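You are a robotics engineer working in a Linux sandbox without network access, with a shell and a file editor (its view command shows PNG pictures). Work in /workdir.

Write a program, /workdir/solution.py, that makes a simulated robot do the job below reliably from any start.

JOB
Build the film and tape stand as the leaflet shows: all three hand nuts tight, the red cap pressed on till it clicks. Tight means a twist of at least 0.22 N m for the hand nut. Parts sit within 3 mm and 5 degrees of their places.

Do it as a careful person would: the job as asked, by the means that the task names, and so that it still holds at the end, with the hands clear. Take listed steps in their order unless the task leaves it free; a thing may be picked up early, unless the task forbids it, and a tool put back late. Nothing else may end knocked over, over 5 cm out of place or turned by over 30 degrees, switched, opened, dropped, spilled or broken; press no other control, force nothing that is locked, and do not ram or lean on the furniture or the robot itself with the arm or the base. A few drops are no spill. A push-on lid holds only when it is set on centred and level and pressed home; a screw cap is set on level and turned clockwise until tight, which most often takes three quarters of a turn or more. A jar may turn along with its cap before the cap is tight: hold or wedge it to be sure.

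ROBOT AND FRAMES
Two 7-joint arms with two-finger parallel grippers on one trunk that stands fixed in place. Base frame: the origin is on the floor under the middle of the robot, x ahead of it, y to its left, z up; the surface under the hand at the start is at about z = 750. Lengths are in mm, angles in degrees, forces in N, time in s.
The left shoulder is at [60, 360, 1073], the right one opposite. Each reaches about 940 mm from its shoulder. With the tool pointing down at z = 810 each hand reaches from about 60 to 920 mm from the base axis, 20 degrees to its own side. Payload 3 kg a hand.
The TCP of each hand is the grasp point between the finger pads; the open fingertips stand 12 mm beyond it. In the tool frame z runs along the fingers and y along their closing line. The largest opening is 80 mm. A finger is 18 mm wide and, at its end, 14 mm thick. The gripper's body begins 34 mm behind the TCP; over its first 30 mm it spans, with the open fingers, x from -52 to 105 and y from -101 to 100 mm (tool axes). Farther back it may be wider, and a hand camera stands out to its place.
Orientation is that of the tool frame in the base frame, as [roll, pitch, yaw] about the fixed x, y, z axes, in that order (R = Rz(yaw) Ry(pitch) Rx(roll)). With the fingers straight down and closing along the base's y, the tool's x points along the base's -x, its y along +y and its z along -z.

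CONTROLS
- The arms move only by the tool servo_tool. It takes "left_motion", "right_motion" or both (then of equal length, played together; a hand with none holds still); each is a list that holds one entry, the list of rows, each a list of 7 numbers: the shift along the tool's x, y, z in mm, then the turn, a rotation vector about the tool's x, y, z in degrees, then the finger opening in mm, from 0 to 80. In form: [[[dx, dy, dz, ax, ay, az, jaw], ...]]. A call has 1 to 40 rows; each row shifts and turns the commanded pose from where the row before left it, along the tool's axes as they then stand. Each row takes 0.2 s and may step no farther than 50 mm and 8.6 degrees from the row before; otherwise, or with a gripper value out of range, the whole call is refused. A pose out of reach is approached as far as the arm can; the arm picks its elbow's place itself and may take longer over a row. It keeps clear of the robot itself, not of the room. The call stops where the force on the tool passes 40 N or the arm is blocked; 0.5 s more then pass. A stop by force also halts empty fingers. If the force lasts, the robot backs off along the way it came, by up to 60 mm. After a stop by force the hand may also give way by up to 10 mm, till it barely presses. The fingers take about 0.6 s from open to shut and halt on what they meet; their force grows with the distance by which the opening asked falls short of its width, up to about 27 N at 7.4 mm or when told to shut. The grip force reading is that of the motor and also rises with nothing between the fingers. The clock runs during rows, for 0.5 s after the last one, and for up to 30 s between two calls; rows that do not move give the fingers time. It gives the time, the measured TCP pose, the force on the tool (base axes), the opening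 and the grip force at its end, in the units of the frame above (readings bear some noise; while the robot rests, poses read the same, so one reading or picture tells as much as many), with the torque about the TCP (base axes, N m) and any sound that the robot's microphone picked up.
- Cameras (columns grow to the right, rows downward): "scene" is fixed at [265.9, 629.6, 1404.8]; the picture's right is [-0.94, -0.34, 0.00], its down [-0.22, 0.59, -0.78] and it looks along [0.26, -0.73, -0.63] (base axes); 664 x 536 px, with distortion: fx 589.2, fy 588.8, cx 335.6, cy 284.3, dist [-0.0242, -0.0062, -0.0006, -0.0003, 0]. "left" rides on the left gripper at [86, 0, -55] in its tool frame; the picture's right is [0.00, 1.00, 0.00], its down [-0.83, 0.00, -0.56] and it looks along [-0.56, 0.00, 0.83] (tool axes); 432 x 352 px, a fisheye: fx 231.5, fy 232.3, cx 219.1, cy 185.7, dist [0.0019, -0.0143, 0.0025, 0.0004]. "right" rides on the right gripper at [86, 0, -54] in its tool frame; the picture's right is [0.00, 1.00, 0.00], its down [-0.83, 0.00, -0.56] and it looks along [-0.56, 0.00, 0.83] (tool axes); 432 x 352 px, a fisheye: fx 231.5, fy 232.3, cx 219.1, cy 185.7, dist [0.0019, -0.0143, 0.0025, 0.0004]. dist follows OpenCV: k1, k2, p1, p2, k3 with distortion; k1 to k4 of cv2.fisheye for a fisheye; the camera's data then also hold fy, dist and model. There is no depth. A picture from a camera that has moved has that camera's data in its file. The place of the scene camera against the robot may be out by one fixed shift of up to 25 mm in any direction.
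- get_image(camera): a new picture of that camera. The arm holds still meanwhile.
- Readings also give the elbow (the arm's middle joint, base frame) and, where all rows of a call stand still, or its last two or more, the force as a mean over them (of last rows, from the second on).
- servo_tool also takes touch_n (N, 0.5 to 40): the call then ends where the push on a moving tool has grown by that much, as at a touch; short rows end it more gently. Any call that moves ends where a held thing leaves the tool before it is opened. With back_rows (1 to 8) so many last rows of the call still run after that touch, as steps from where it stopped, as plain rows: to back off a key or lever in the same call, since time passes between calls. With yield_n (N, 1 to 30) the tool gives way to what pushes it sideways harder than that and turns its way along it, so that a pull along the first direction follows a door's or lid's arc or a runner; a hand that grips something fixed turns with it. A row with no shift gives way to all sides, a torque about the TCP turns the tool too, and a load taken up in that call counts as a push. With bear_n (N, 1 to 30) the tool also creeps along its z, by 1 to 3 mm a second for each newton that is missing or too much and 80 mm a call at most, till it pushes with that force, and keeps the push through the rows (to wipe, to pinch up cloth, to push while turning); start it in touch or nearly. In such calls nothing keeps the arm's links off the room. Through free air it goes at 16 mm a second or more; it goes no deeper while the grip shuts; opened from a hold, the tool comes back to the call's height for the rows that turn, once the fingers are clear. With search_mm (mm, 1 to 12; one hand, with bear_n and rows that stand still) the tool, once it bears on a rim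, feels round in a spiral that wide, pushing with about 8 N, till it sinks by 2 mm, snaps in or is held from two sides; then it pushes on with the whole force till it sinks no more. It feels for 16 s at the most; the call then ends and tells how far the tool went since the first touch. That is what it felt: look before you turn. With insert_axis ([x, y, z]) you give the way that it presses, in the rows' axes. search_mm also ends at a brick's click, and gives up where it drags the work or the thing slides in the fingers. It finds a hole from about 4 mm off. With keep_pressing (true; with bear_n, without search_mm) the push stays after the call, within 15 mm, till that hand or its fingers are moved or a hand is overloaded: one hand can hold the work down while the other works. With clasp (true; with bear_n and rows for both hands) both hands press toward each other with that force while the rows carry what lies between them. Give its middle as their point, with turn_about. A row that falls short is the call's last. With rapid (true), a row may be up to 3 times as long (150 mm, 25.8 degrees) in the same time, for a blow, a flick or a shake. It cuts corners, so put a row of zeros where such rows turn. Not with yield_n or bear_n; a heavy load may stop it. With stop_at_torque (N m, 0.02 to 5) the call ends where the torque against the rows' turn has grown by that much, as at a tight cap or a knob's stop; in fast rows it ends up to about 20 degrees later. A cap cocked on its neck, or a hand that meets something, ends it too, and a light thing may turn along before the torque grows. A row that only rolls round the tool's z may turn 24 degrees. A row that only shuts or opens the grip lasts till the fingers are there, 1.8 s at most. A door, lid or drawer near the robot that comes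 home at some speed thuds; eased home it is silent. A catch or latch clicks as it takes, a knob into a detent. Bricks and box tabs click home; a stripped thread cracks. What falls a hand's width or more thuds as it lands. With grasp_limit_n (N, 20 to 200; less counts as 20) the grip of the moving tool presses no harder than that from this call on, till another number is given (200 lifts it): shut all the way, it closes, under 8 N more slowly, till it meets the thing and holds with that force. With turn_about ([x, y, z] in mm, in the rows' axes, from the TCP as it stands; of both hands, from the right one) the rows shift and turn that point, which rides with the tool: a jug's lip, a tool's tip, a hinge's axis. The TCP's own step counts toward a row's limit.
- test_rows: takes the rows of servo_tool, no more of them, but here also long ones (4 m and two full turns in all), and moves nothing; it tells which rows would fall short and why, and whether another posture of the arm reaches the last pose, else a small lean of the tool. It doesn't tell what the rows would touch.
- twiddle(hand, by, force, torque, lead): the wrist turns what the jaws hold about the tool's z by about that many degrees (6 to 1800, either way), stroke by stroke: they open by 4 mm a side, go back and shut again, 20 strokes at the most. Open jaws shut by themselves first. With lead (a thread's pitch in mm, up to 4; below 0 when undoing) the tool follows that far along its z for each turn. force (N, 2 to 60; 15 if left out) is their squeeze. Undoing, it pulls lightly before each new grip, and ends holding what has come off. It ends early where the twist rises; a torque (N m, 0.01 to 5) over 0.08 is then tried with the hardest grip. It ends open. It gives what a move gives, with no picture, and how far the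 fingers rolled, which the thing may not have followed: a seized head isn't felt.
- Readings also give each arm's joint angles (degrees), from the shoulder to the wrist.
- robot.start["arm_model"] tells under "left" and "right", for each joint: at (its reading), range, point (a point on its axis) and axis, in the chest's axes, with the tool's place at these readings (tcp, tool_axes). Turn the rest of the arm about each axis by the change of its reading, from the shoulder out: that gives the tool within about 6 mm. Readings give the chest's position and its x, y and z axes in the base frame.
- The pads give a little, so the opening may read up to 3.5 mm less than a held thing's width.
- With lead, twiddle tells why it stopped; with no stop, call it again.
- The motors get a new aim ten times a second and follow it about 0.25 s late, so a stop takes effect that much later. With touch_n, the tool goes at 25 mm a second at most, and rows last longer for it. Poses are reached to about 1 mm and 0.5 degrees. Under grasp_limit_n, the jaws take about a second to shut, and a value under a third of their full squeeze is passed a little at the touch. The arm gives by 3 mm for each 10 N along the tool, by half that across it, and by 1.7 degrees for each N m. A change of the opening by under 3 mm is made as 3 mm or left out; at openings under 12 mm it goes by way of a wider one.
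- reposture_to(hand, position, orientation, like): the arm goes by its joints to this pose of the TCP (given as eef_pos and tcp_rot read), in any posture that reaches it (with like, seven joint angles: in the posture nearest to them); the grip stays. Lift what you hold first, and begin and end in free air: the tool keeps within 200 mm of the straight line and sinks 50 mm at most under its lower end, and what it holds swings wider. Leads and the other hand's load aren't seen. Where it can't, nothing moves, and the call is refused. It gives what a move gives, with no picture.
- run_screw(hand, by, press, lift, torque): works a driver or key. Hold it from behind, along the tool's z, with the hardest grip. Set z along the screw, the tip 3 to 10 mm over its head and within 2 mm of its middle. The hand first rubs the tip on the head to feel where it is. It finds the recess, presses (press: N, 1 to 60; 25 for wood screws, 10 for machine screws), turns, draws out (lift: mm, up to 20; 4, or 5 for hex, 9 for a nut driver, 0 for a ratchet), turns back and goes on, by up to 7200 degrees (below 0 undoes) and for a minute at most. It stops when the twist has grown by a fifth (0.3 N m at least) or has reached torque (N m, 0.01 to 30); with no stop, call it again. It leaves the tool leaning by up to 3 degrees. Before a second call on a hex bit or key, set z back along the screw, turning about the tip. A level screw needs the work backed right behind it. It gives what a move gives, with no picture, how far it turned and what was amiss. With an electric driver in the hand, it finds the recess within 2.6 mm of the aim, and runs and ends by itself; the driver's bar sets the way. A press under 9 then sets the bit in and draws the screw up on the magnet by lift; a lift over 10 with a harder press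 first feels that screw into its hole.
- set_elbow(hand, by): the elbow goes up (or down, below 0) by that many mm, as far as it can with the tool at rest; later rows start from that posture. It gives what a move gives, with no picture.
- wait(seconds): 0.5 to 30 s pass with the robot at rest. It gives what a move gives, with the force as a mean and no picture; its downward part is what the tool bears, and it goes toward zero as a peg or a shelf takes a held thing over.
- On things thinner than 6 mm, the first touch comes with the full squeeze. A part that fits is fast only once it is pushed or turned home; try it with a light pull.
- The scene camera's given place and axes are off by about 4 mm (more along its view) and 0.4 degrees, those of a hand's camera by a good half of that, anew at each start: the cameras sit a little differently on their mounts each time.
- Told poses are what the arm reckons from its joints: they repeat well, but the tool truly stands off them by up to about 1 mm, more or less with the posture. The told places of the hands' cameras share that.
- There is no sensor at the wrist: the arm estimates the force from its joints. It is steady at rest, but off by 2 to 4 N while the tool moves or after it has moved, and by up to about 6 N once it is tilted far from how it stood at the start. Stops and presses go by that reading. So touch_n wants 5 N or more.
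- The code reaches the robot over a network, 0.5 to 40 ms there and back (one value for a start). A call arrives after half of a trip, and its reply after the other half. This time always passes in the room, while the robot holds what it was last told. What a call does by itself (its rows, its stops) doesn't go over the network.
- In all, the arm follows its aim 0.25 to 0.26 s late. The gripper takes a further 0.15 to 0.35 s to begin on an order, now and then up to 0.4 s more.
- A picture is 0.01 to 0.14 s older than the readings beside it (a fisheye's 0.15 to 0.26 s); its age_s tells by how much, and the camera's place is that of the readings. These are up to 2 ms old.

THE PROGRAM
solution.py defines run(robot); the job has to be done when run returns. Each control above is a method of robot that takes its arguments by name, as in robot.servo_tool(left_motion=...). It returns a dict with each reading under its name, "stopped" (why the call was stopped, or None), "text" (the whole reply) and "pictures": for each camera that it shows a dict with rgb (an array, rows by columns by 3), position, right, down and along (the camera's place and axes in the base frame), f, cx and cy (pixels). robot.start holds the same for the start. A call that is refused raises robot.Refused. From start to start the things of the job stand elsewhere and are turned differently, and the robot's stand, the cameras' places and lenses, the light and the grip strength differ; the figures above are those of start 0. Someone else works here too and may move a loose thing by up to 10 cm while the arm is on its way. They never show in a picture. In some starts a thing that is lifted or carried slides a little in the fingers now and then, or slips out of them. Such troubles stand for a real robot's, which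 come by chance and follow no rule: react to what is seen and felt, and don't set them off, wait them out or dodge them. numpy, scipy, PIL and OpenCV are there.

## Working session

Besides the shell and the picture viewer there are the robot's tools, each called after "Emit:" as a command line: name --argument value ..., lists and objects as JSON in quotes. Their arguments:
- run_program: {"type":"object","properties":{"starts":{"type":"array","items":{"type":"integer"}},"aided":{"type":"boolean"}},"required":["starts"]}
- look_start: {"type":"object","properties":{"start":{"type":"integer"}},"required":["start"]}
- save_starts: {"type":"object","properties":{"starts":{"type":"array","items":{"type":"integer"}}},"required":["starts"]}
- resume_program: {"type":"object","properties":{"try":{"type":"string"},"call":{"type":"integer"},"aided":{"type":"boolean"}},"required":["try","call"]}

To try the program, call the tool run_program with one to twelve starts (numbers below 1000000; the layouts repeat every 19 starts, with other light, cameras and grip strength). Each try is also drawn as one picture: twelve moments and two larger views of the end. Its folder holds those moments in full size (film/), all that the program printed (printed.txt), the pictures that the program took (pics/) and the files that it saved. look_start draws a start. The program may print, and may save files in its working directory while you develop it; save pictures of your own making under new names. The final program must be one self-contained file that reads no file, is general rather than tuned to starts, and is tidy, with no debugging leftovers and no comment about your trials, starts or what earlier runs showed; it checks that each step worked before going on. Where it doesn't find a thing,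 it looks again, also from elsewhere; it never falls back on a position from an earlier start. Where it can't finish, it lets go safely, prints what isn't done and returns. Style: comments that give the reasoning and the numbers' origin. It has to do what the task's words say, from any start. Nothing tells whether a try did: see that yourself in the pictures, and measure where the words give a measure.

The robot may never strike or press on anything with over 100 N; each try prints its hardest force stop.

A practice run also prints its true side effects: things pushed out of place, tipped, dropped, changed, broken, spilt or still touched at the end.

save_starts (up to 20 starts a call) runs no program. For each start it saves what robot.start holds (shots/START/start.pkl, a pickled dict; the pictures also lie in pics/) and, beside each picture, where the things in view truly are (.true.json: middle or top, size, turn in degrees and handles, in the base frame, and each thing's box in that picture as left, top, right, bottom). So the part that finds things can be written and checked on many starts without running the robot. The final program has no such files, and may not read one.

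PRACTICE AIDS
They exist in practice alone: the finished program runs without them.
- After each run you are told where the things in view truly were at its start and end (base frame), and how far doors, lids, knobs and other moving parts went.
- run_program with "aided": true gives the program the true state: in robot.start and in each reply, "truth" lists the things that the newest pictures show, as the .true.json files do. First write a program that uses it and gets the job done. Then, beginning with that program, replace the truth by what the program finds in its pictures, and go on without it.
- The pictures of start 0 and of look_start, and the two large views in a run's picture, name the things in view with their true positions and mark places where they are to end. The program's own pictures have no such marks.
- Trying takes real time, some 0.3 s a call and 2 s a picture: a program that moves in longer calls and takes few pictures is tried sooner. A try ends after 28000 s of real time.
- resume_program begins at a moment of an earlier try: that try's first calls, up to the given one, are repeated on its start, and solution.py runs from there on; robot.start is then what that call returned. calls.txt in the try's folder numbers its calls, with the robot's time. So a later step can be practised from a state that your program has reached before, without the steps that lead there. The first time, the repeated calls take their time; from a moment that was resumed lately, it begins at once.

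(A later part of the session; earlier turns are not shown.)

```bash
cd /workdir; cut -c1-190 runs/055_start135/log.txt | sed -e 's/ose now lies.*/T/' | head -52; echo; cut -c1-150 runs/055_start140/log.txt | sed -e 's/ose now lies.*/T/' | grep -v "base v\|^    [rl] t\|^    \[" | head -50
```

```text
BEGIN [622.2  10.8 765.9  -0.3] [array([ 1. ,  1.3, -1.2,  0.2, -0.1,  0. ]), array([ 0.5,  1.8, -4.4,  0.1,  0.1,  0.2])] [858.1  10.5   0.1  28. ] 16 c 40
STEP 0 brake pad film t=61 c40 cpu=8 resume@39
  grip v20 right brake pad m=[ 850.1 -371.6  758.2] ax=[13.7  0.1] r=0.97 tcp=[ 852.7 -371.6  768.7] yaw=171 lean=[-2.4  0. ] w38 spare=5
    r t=81 c46 touch [ 852.5 -372.   769.3] y171 F[ 1.3 -0.1  1.6] w69.0 g0.0  
    r t=83 c47 jaw [ 852.5 -371.8  769.5] y171 F[1.7 0.  1.6] w40.4 g12.2  
  load v21 foot=[-3.2 -0.1 14.8] ax=[13.9 -0.1] r=0.63
  rest [412.9  12.1 765. ] y152 lean[ -6.4 -12.5] tilt 0
    JOINTS [13.8, 30.0, 31.5, 130.5, -60.2, 32.8, -56.9] []
  load v22 foot=[-3.2 -0.2 14.5] ax=[13.9 -0. ] r=0.61
    JOINTS [15.3, 32.4, 29.7, 129.4, -62.9, 32.1, -54.8] []
    JOINTS [16.0, 33.7, 28.8, 128.8, -64.2, 31.7, -53.7] []
    r t=99 c55 touch [412.9  12.6 765.1] y152 F[-1.6 -0.9  2.6] w37.0 g16.6  
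    JOINTS [16.0, 33.7, 28.8, 128.8, -64.2, 31.7, -53.7] []
    r t=101 c56 jaw [412.8  12.6 765.1] y152 F[-1.5 -0.9  2.7] w69.1 g0.0  
SETDOWN brake pad m=[413.4  12.6 753.9] ax=[ 0.2 -0.1] r=0.00
  grip v23 right brake pad m=[413.2  12.1 753.4] ax=[-0.  0.] r=0.00 tcp=[413.2  12.1 762.4] yaw=154 lean=[ 0. -0.] w38 spare=279
    r t=107 c61 touch [413.2  12.6 762.7] y154 F[-1.2 -1.2  2.2] w69.1 g0.1  
    r t=110 c62 jaw [413.2  12.6 762.9] y154 F[-1.1 -1.8  2.4] w39.3 g18.3  
  load v24 foot=[ 0.   0.2 14.1] ax=[0.  0.3] r=0.68
  load v25 foot=[-0.1  0.  14.1] ax=[0.  0.4] r=0.71
  base v25 [622.9   9.8 765.9  -0.3] 
    r t=121 c69 touch [ 635.7 -120.1  938.5] y152 F[-0.8 -0.4  1.6] w37.0 g18.0 T
    r t=125 c71 touch [ 638.7 -115.4  938.7] y152 F[-0.4 -1.8  2.2] w37.0 g18.2 T
    r t=128 c73 touch [ 637.1 -118.4  938.2] y152 F[0.3 0.2 1.7] w37.0 g18.0 T
    r t=133 c74 search [ 636.6 -118.4  938. ] y152 F[0.  0.  1.7] w36.6 g18.8 d from two sides; the commanded pose is now the measured one 
  load v26 foot=[ 0.2 -0.1 14. ] ax=[0.3 0.4] r=0.77
    r t=134 c76 jaw [ 636.6 -118.4  938. ] y152 F[-0.6 -0.5  0.6] w53.5 g0.0  thud
  base v27 [622.9  10.3 766.   -0.4] 
  reposture None
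  base v28 [622.8  10.5 766.   -0.4] 
  base v29 [622.8  11.2 766.1  -0.4] 
RISE None
  anyway v[46, 47, 48, 49, 50] [ 628.7 -166.3  765.1] -> brake pad m=[ 628.5 -166.1  764.9] ax=[-3.4 -9.2] r=1.14 t10 e201
SURVEY 16 of 16 [] 
    [('red tape roll', 768, 247, 780), ('cover disc', 612, -358, 764), ('tape hub', 569, 456, 781), ('tape hub', 584, 320, 782), ('clear tape roll', 767, 379, 780), ('cover disc', 522, -224,
no hand gets at the brake pad
    r t=274 c131 jaw [ 629.2 -166.4  954.7] y189 F[-0.8  0.6  1. ] w79.6 g0.1  
    r t=275 c132 jaw [ 629.2 -166.4  954.7] y189 F[-0.9  0.4  0.9] w79.6 g0.1  
  base v51 [622.7  10.8 765.9  -0.3] 
  reposture None
  base v52 [623.   10.9 766.   -0.4] 
  base v53 [622.7  11.3 766.1  -0.4] 
RISE None
SURVEY 16 of 16 [] 
    [('red tape roll', 768, 247, 780), ('cover disc', 612, -357, 764), ('tape hub', 569, 456, 780), ('tape hub', 584, 320, 781), ('clear tape roll', 767, 379, 780), ('black film roll', 738, 
no hand gets at the brake pad
    l t=378 c175 jaw [ 753.1  212.2 1011.4] y-110 F[ 0.6 -0.7 -1.1] w80.0 g0.1  
    l t=379 c176 jaw [ 753.1  212.3 1011.4] y-110 F[ 0.8 -0.7 -0.9] w80.0 g0.1  
  base v70 [622.6  10.4 765.9   0.2] 
  base v71 [623.2  10.7 766.1   0.2] 
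  base v72 [622.8  10.4 765.9   0.3] 
RISE None

BEGIN [623.   10.  766.   -0.1] [array([-0.4, -2. , -3.5, -0.1, -0.1, -0. ]), array([ 0.3, -1.2, -0.3,  0.1, -0.1, -0.1])] [856.8   9.9   0.   28. ] 1
STEP 0 brake pad film t=62 c40 cpu=8 resume@39
  grip v19 right film guide m=[ 812.8 -289.9  805.8] ax=[-0.  0.] r=1.18 tcp=[ 812.8 -289.9  851.8] yaw=-3 lean=[-0. -0.] w21 spare=48
  load v20 foot=[-0.2  0.7 95.3] ax=[-0.1  0.1] r=1.14
  rest [ 426.4 -270.7  845.3] y-6 lean[ 0.1 -0.1] tilt 0
  load v21 foot=[-0.1  0.8 95.7] ax=[-0.2  0. ] r=1.16
SETDOWN film guide m=[ 426.9 -269.4  799.9] ax=[-0.2 -0.1] r=0.00
  grip v23 right brake pad m=[ 882.2 -282.6  753.3] ax=[0. 0.] r=1.19 tcp=[ 882.2 -282.6  764.1] yaw=29 lean=[  6.7 -12.3] w38 spare=10
  load v24 foot=[ 2.3  0.7 14.5] ax=[-14.  -0.] r=0.70
  rest [412.7   9.9 764.6] y-16 lean[ -3.8 -13.6] tilt 0
  load v25 foot=[ 2.5  0.5 15. ] ax=[-13.8   0. ] r=0.72
SETDOWN brake pad m=[414.3   9.4 754.1] ax=[-0.1  0.3] r=0.00
  grip v26 right brake pad m=[413.4  10.  753.6] ax=[ 0. -0.] r=0.00 tcp=[413.4  10.  762.6] yaw=-15 lean=[0. 0.] w38 spare=280
  load v27 foot=[ 0.3  0.6 13. ] ax=[-0.5  0. ] r=0.65
  load v28 foot=[ 0.2  0.8 13.5] ax=[-0.5 -0. ] r=0.68
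  load v29 foot=[ 0.4  0.8 12.9] ax=[-0.2 -0. ] r=0.71
RISE None
  anyway v[33, 41, 39, 36] [645.  -54.5 756. ] -> brake pad m=[641.7 -54.7 770.5] ax=[-0.3  0.1] r=1.20 t0 e140
  anyway v[49, 50, 51, 52, 53] [641.7 -54.7 770.5] -> brake pad m=[642.4 -54.3 769.3] ax=[1.1 0.5] r=1.18 t1 e285
  anyway v[34, 40, 38, 39] [ 730.  -389.5  774. ] -> black film roll m=[ 725.1 -384.8  805.7] ax=[-0.3  0.4] r=1.03 t1 e273
  anyway v[38, 37, 35, 34] [ 520.  -579.5  756. ] -> black film roll m=[ 484.  -567.4  777.1] ax=[-51.9  23.4] r=0.73 t84 e16
  anyway v[40, 39, 33, 34] [ 950.  -199.5  820. ] -> black film roll m=[1000.  -202.1  847.7] ax=[38.1 14.1] r=0.73 t45 e-0
  anyway v[54, 55, 56, 57, 58] [ 725.1 -384.8  805.7] -> black film roll m=[ 724.8 -384.2  805.9] ax=[-0.   0.3] r=1.00 t0 e465
SURVEY 16 of 16 [] 
  grip v59 left brake pad m=[642.6 -54.8 769.6] ax=[0. 0.] r=1.18 tcp=[642.6 -54.8 781. ] yaw=-102 lean=[-19.5   4.2] w38 spare=104
  load v60 foot=[ 5.4  0.8 15.3] ax=[-19.6   0.2] r=0.57
  rest [413.9  11.8 766.2] y-134 lean[-14.6  13.7] tilt 0
  load v61 foot=[ 5.2  0.7 15.1] ax=[-19.6   0.2] r=0.70
SETDOWN brake pad m=[414.9  11.  754. ] ax=[0.2 0. ] r=0.00
  grip v62 left brake pad m=[415.1  11.7 753.8] ax=[-0. -0.] r=0.00 tcp=[415.1  11.7 762.8] yaw=-132 lean=[ 0. -0.] w38 spare=294
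  load v63 foot=[-0.1  0.4 14.1] ax=[-0.5  0. ] r=0.69
  load v64 foot=[-0.2  1.  14. ] ax=[-0.5 -0. ] r=0.71
  load v65 foot=[-0.4  0.6 14. ] ax=[-0.6 -0. ] r=0.69
RISE -0.5
STEP 1 tape hub fragile t=381 c190 cpu=55 resume@189
  grip v67 left tape hub m=[585.7 438.9 781.9] ax=[ 0. -0.] r=1.04 tcp=[585.7 438.9 809.4] yaw=-132 lean=[ 0. -0.] w22 spare=269
  load v68 foot=[ 0.   0.4 53.7] ax=[-0.2 -0.2] r=0.97
  load v69 foot=[ 0.2  0.6 53.4] ax=[-0.1 -0.2] r=1.01
  load v70 foot=[ 0.3  0.4 53.6] ax=[-0.1 -0.1] r=1.01
RISE -1.3
STEP 2 tape hub clear t=422 c209 cpu=58 resume@208
  grip v72 left tape hub m=[594.4 303.6 782.2] ax=[ 0. -0.] r=1.08 tcp=[594.4 303.6 809.7] yaw=-126 lean=[ 0. -0.] w22 spare=263
  load v73 foot=[-0.1 -0.1 54.8] ax=[0.3 0.4] r=1.03
! STOP c 217 stopped in row 14 (left hand): the held thing left the tool; the commanded pose is now the measured one
the left hand was stopped in row 14 (left hand): the held thing left the tool; the commanded pose is now the measured one
RISE None
  reposture None
  anyway v[83, 77, 78, 84] [650.  224.3 786. ] -> tape hub m=[634.9 220.9 779.3] ax=[-42.9 -21.1] r=1.08 t123 e290
  anyway v[80, 88, 81, 84] [285.  174.3 756. ] -> tape hub m=[281.1 198.6 774.8] ax=[17.7 34.7] r=0.76 t137 e22
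  anyway v[88, 80, 89, 92] [ 285.  -155.7  756. ] -> tape hub m=[ 306.2 -120.6  835.6] ax=[36.9 43.7] r=0.33 t86 e7
```

```bash
cd /workdir && ls && ls -d */ | tail -20
```

```text
dev
pics
runs
shots
solution.py
src
start0
tools_list.py
dev/
pics/
runs/
shots/
src/
start0/
```

```bash
cd /workdir && ls runs 2>/dev/null | tail -20; find / -maxdepth 4 -name "055_start135*" 2>/dev/null
```

```text
052_start123
052_start124
052_start125
052_start126
052_start127
052_start128
053_start114
054_start114
055_start129
055_start130
055_start131
055_start132
055_start133
055_start134
055_start135
055_start136
055_start137
055_start138
055_start140
055_start141
/workdir/runs/055_start135
```

```bash
cd /workdir && ls runs/055_start135 runs/055_start135/film | head -60; cat runs/055_start135/printed.txt; W=170 dev/lg 055_start135 0 2 | head -150
```

```text
runs/055_start135:
calls.txt
film
film.png
log.txt
overview.pkl
pics
printed.txt
solution.py
state39.pkl
views.pkl

runs/055_start135/film:
00_0s.png
01_26s.png
02_72s.png
03_99s.png
04_125s.png
05_182s.png
06_239s.png
07_378s.png
08_470s.png
09_593s.png
10_843s.png
11_931s.png
[0] no hand gets at the brake pad
[0] no hand gets at the brake pad
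[0] no hand gets at the brake pad
[0] no hand gets at the brake pad
[0] no hand gets at the brake pad
[0] stopped, as the brake pad is not home on its post; not done:
[0] END t 930.6 calls 426 pics 169 cpu 231 elbow [253. 212.]
BEGIN [622.2  10.8 765.9  -0.3] [array([ 1. ,  1.3, -1.2,  0.2, -0.1,  0. ]), array([ 0.5,  1.8, -4.4,  0.1,  0.1,  0.2])] [858.1  10.5   0.1  28. ] 16 c 40
STEP 0 brake pad film t=61 c40 cpu=8 resume@39
  grip v20 right brake pad m=[ 850.1 -371.6  758.2] ax=[13.7  0.1] r=0.97 tcp=[ 852.7 -371.6  768.7] yaw=171 lean=[-2.4  0. ] w38 spare=5
    r t=81 c46 touch [ 852.5 -372.   769.3] y171 F[ 1.3 -0.1  1.6] w69.0 g0.0  
    r t=83 c47 jaw [ 852.5 -371.8  769.5] y171 F[1.7 0.  1.6] w40.4 g12.2  
  load v21 foot=[-3.2 -0.1 14.8] ax=[13.9 -0.1] r=0.63
  rest [412.9  12.1 765. ] y152 lean[ -6.4 -12.5] tilt 0
    JOINTS [13.8, 30.0, 31.5, 130.5, -60.2, 32.8, -56.9] []
  load v22 foot=[-3.2 -0.2 14.5] ax=[13.9 -0. ] r=0.61
    JOINTS [15.3, 32.4, 29.7, 129.4, -62.9, 32.1, -54.8] []
    JOINTS [16.0, 33.7, 28.8, 128.8, -64.2, 31.7, -53.7] []
    r t=99 c55 touch [412.9  12.6 765.1] y152 F[-1.6 -0.9  2.6] w37.0 g16.6  
    JOINTS [16.0, 33.7, 28.8, 128.8, -64.2, 31.7, -53.7] []
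    r t=101 c56 jaw [412.8  12.6 765.1] y152 F[-1.5 -0.9  2.7] w69.1 g0.0  
SETDOWN brake pad m=[413.4  12.6 753.9] ax=[ 0.2 -0.1] r=0.00
  grip v23 right brake pad m=[413.2  12.1 753.4] ax=[-0.  0.] r=0.00 tcp=[413.2  12.1 762.4] yaw=154 lean=[ 0. -0.] w38 spare=279
    r t=107 c61 touch [413.2  12.6 762.7] y154 F[-1.2 -1.2  2.2] w69.1 g0.1  
    r t=110 c62 jaw [413.2  12.6 762.9] y154 F[-1.1 -1.8  2.4] w39.3 g18.3  
  load v24 foot=[ 0.   0.2 14.1] ax=[0.  0.3] r=0.68
  load v25 foot=[-0.1  0.  14.1] ax=[0.  0.4] r=0.71
  base v25 [622.9   9.8 765.9  -0.3] 
    r t=121 c69 touch [ 635.7 -120.1  938.5] y152 F[-0.8 -0.4  1.6] w37.0 g18.0  T
    r t=125 c71 touch [ 638.7 -115.4  938.7] y152 F[-0.4 -1.8  2.2] w37.0 g18.2  T
    r t=128 c73 touch [ 637.1 -118.4  938.2] y152 F[0.3 0.2 1.7] w37.0 g18.0  T
    r t=133 c74 search [ 636.6 -118.4  938. ] y152 F[0.  0.  1.7] w36.6 g18.8  TWO
  load v26 foot=[ 0.2 -0.1 14. ] ax=[0.3 0.4] r=0.77
    r t=134 c76 jaw [ 636.6 -118.4  938. ] y152 F[-0.6 -0.5  0.6] w53.5 g0.0  thud
  base v27 [622.9  10.3 766.   -0.4] 
  reposture None
  base v28 [622.8  10.5 766.   -0.4] 
  base v29 [622.8  11.2 766.1  -0.4] 
RISE None
  anyway v[46, 47, 48, 49, 50] [ 628.7 -166.3  765.1] -> brake pad m=[ 628.5 -166.1  764.9] ax=[-3.4 -9.2] r=1.14 t10 e201
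SURVEY 16 of 16 [] 
    [('red tape roll', 768, 247, 780), ('cover disc', 612, -358, 764), ('tape hub', 569, 456, 781), ('tape hub', 584, 320, 782), ('clear tape roll', 767, 379, 780), ('cov
no hand gets at the brake pad
    r t=274 c131 jaw [ 629.2 -166.4  954.7] y189 F[-0.8  0.6  1. ] w79.6 g0.1  
    r t=275 c132 jaw [ 629.2 -166.4  954.7] y189 F[-0.9  0.4  0.9] w79.6 g0.1  
  base v51 [622.7  10.8 765.9  -0.3] 
  reposture None
  base v52 [623.   10.9 766.   -0.4] 
  base v53 [622.7  11.3 766.1  -0.4] 
RISE None
SURVEY 16 of 16 [] 
    [('red tape roll', 768, 247, 780), ('cover disc', 612, -357, 764), ('tape hub', 569, 456, 780), ('tape hub', 584, 320, 781), ('clear tape roll', 767, 379, 780), ('bla
no hand gets at the brake pad
    l t=378 c175 jaw [ 753.1  212.2 1011.4] y-110 F[ 0.6 -0.7 -1.1] w80.0 g0.1  
    l t=379 c176 jaw [ 753.1  212.3 1011.4] y-110 F[ 0.8 -0.7 -0.9] w80.0 g0.1  
  base v70 [622.6  10.4 765.9   0.2] 
  base v71 [623.2  10.7 766.1   0.2] 
  base v72 [622.8  10.4 765.9   0.3] 
RISE None
  anyway v[89, 90, 91, 92, 93] [ 628.8 -165.9  765. ] -> brake pad m=[ 628.4 -166.9  767.1] ax=[ -3.5 -23. ] r=1.14 t24 e226
SURVEY 16 of 16 [] 
    [('red tape roll', 768, 247, 780), ('cover disc', 612, -357, 764), ('tape hub', 569, 456, 780), ('tape hub', 584, 320, 782), ('clear tape roll', 768, 379, 780), ('cov
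no hand gets at the brake pad
    r t=498 c228 jaw [ 630.3 -166.3  954.3] y189 F[ 0.4 -0.3  1.5] w79.6 g0.1  
    r t=499 c229 jaw [ 630.3 -166.3  954.3] y189 F[ 0.4 -0.5  1.6] w79.6 g0.1  
  base v94 [622.6  10.5 765.9  -0.2] 
  reposture None
  base v95 [623.   10.8 766.1  -0.3] 
  base v96 [622.8  11.4 766.1  -0.4] 
RISE None
  reposture None
  anyway v[113, 114, 115, 116, 117] [ 628.8 -166.2  765.4] -> brake pad m=[ 628.3 -167.2  767.5] ax=[2.5 0.4] r=1.12 t3 e191
SURVEY 16 of 16 [] 
    [('red tape roll', 768, 247, 780), ('tape hub', 569, 456, 781), ('cover disc', 612, -357, 764), ('tape hub', 584, 320, 782), ('clear tape roll', 768, 379, 780), ('cov
no hand gets at the brake pad
    r t=643 c287 jaw [ 628.4 -166.   954.3] y189 F[ 0.5 -0.8  0. ] w79.6 g0.1  
    r t=644 c288 jaw [ 628.4 -166.   954.3] y189 F[ 0.5 -0.6  0.1] w79.6 g0.2  
  base v118 [622.7  10.6 765.9  -0.4] 
  reposture None
  base v119 [623.   10.7 766.1  -0.3] 
  base v120 [622.6  11.3 766.1  -0.4] 
RISE None
SURVEY 16 of 16 [] 
    [('red tape roll', 768, 247, 780), ('cover disc', 612, -357, 764), ('tape hub', 569, 456, 780), ('tape hub', 584, 320, 782), ('clear tape roll', 768, 379, 780), ('cov
no hand gets at the brake pad
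    l t=748 c332 jaw [ 753.8  211.6 1012.1] y-110 F[ 1.1 -1.1  0.9] w80.0 g0.0  
    l t=750 c333 jaw [ 753.8  211.6 1012.1] y-110 F[ 1.  -1.   0.9] w80.0 g0.0  
  base v137 [622.9  10.8 766.    0.3] 
  base v138 [623.4  10.5 766.1   0.2] 
  base v139 [622.8  10.4 765.9   0.3] 
RISE None
  reposture None
  anyway v[156, 157, 158, 159, 160] [ 629.  -166.3  765.7] -> brake pad m=[ 628.4 -166.4  765.7] ax=[-4.1 -7.5] r=1.16 t9 e201
SURVEY 16 of 16 [] 
    [('red tape roll', 768, 247, 780), ('cover disc', 612, -357, 764), ('tape hub', 569, 456, 781), ('tape hub', 584, 320, 782), ('clear tape roll', 768, 379, 780), ('cov
  grip v162 right brake pad m=[ 628.1 -165.7  765.5] ax=[ -4.7 -11.7] r=1.16 tcp=[ 627.3 -167.7  775.4] yaw=-42 lean=[17.2  1.3] w38 spare=207
    r t=879 c397 touch [ 626.8 -167.8  779.3] y-42 F[-0.5 -2.2  1.7] w68.5 g0.1  T
    r t=881 c398 jaw [ 626.8 -167.9  779.2] y-42 F[-0.6 -2.4  1.7] w38.1 g15.8  
  load v163 foot=[-3.3 -0.2 19.4] ax=[ 7.8 -0.4] r=0.37
  rest [413.6   9.9 769.5] y-16 lean[1.7 7.7] tilt 0
  load v164 foot=[-3.3  0.  19.1] ax=[ 7.7 -0.5] r=0.39
    r t=894 c404 touch [412.5  10.  767.5] y-16 F[-2.7 -1.1  5.1] w37.5 g17.3  
    r t=896 c405 jaw [412.6   9.9 767.5] y-16 F[-0.2 -0.5  1.5] w69.5 g0.0  
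SETDOWN brake pad m=[413.2   9.7 754. ] ax=[-0.2 -0.1] r=0.00
  grip v165 right brake pad m=[414.   10.5 753.2] ax=[ 0. -0.] r=0.00 tcp=[414.   10.5 762.2] yaw=-15 lean=[ 0. -0.] w38 spare=279
    r t=903 c410 touch [412.9  10.9 762.7] y-15 F[-0.9 -0.9  2.6] w69.5 g0.0  
    r t=905 c411 jaw [412.9  10.8 762.8] y-15 F[-0.7 -0.8  2.1] w39.1 g13.3  
  load v166 foot=[-1.3  0.2 13.8] ax=[-0.4  0.2] r=0.67
  load v167 foot=[-1.4  0.4 14.2] ax=[-0.4  0.2] r=0.68
  base v167 [622.7  10.6 765.9  -0.2] 
    r t=916 c418 touch [ 635.7 -114.1  938.3] y-17 F[ 0.  -1.   1.3] w37.6 g17.4  T
    r t=920 c420 touch [ 635.  -120.9  938.4] y-18 F[-1.2 -0.8  1.2] w37.5 g17.0  T
    r t=924 c422 touch [ 635.3 -117.4  938. ] y-18 F[-1.7 -1.1  2.6] w37.5 g17.2  T
    r t=928 c423 search [ 634.7 -117.8  937.7] y-18 F[ 0.3 -0.5  2.6] w37.2 g18.8  TWO
  load v168 foot=[-1.4  0.7 13.7] ax=[-0.3  0.2] r=0.66
    r t=930 c425 jaw [ 634.7 -117.8  937.7] y-18 F[-0.1 -0.9  1.8] w54.1 g0.1  
stopped, as the brake pad is not home on its post; not done:
  the brake pad on the film post
  the tape hub on the fragile post
  the tape hub on the clear post
  the film seat on the film post
  the red tape roll on the fragile post
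  the clear tape roll on the clear post
  the black film roll on the film post
  the cover disc on the clear post
  the cover disc on the fragile post
  the film guide on the pin post
  the film cone on the film post
  the pin cap on the pin post
  the brass spacer on the film post
  the hand nut on the fragile post
  the hand nut on the clear post
  the hand nut on the film post
END t 930.6 calls 426 pics 169 cpu 231 elbow [253. 212.]
```

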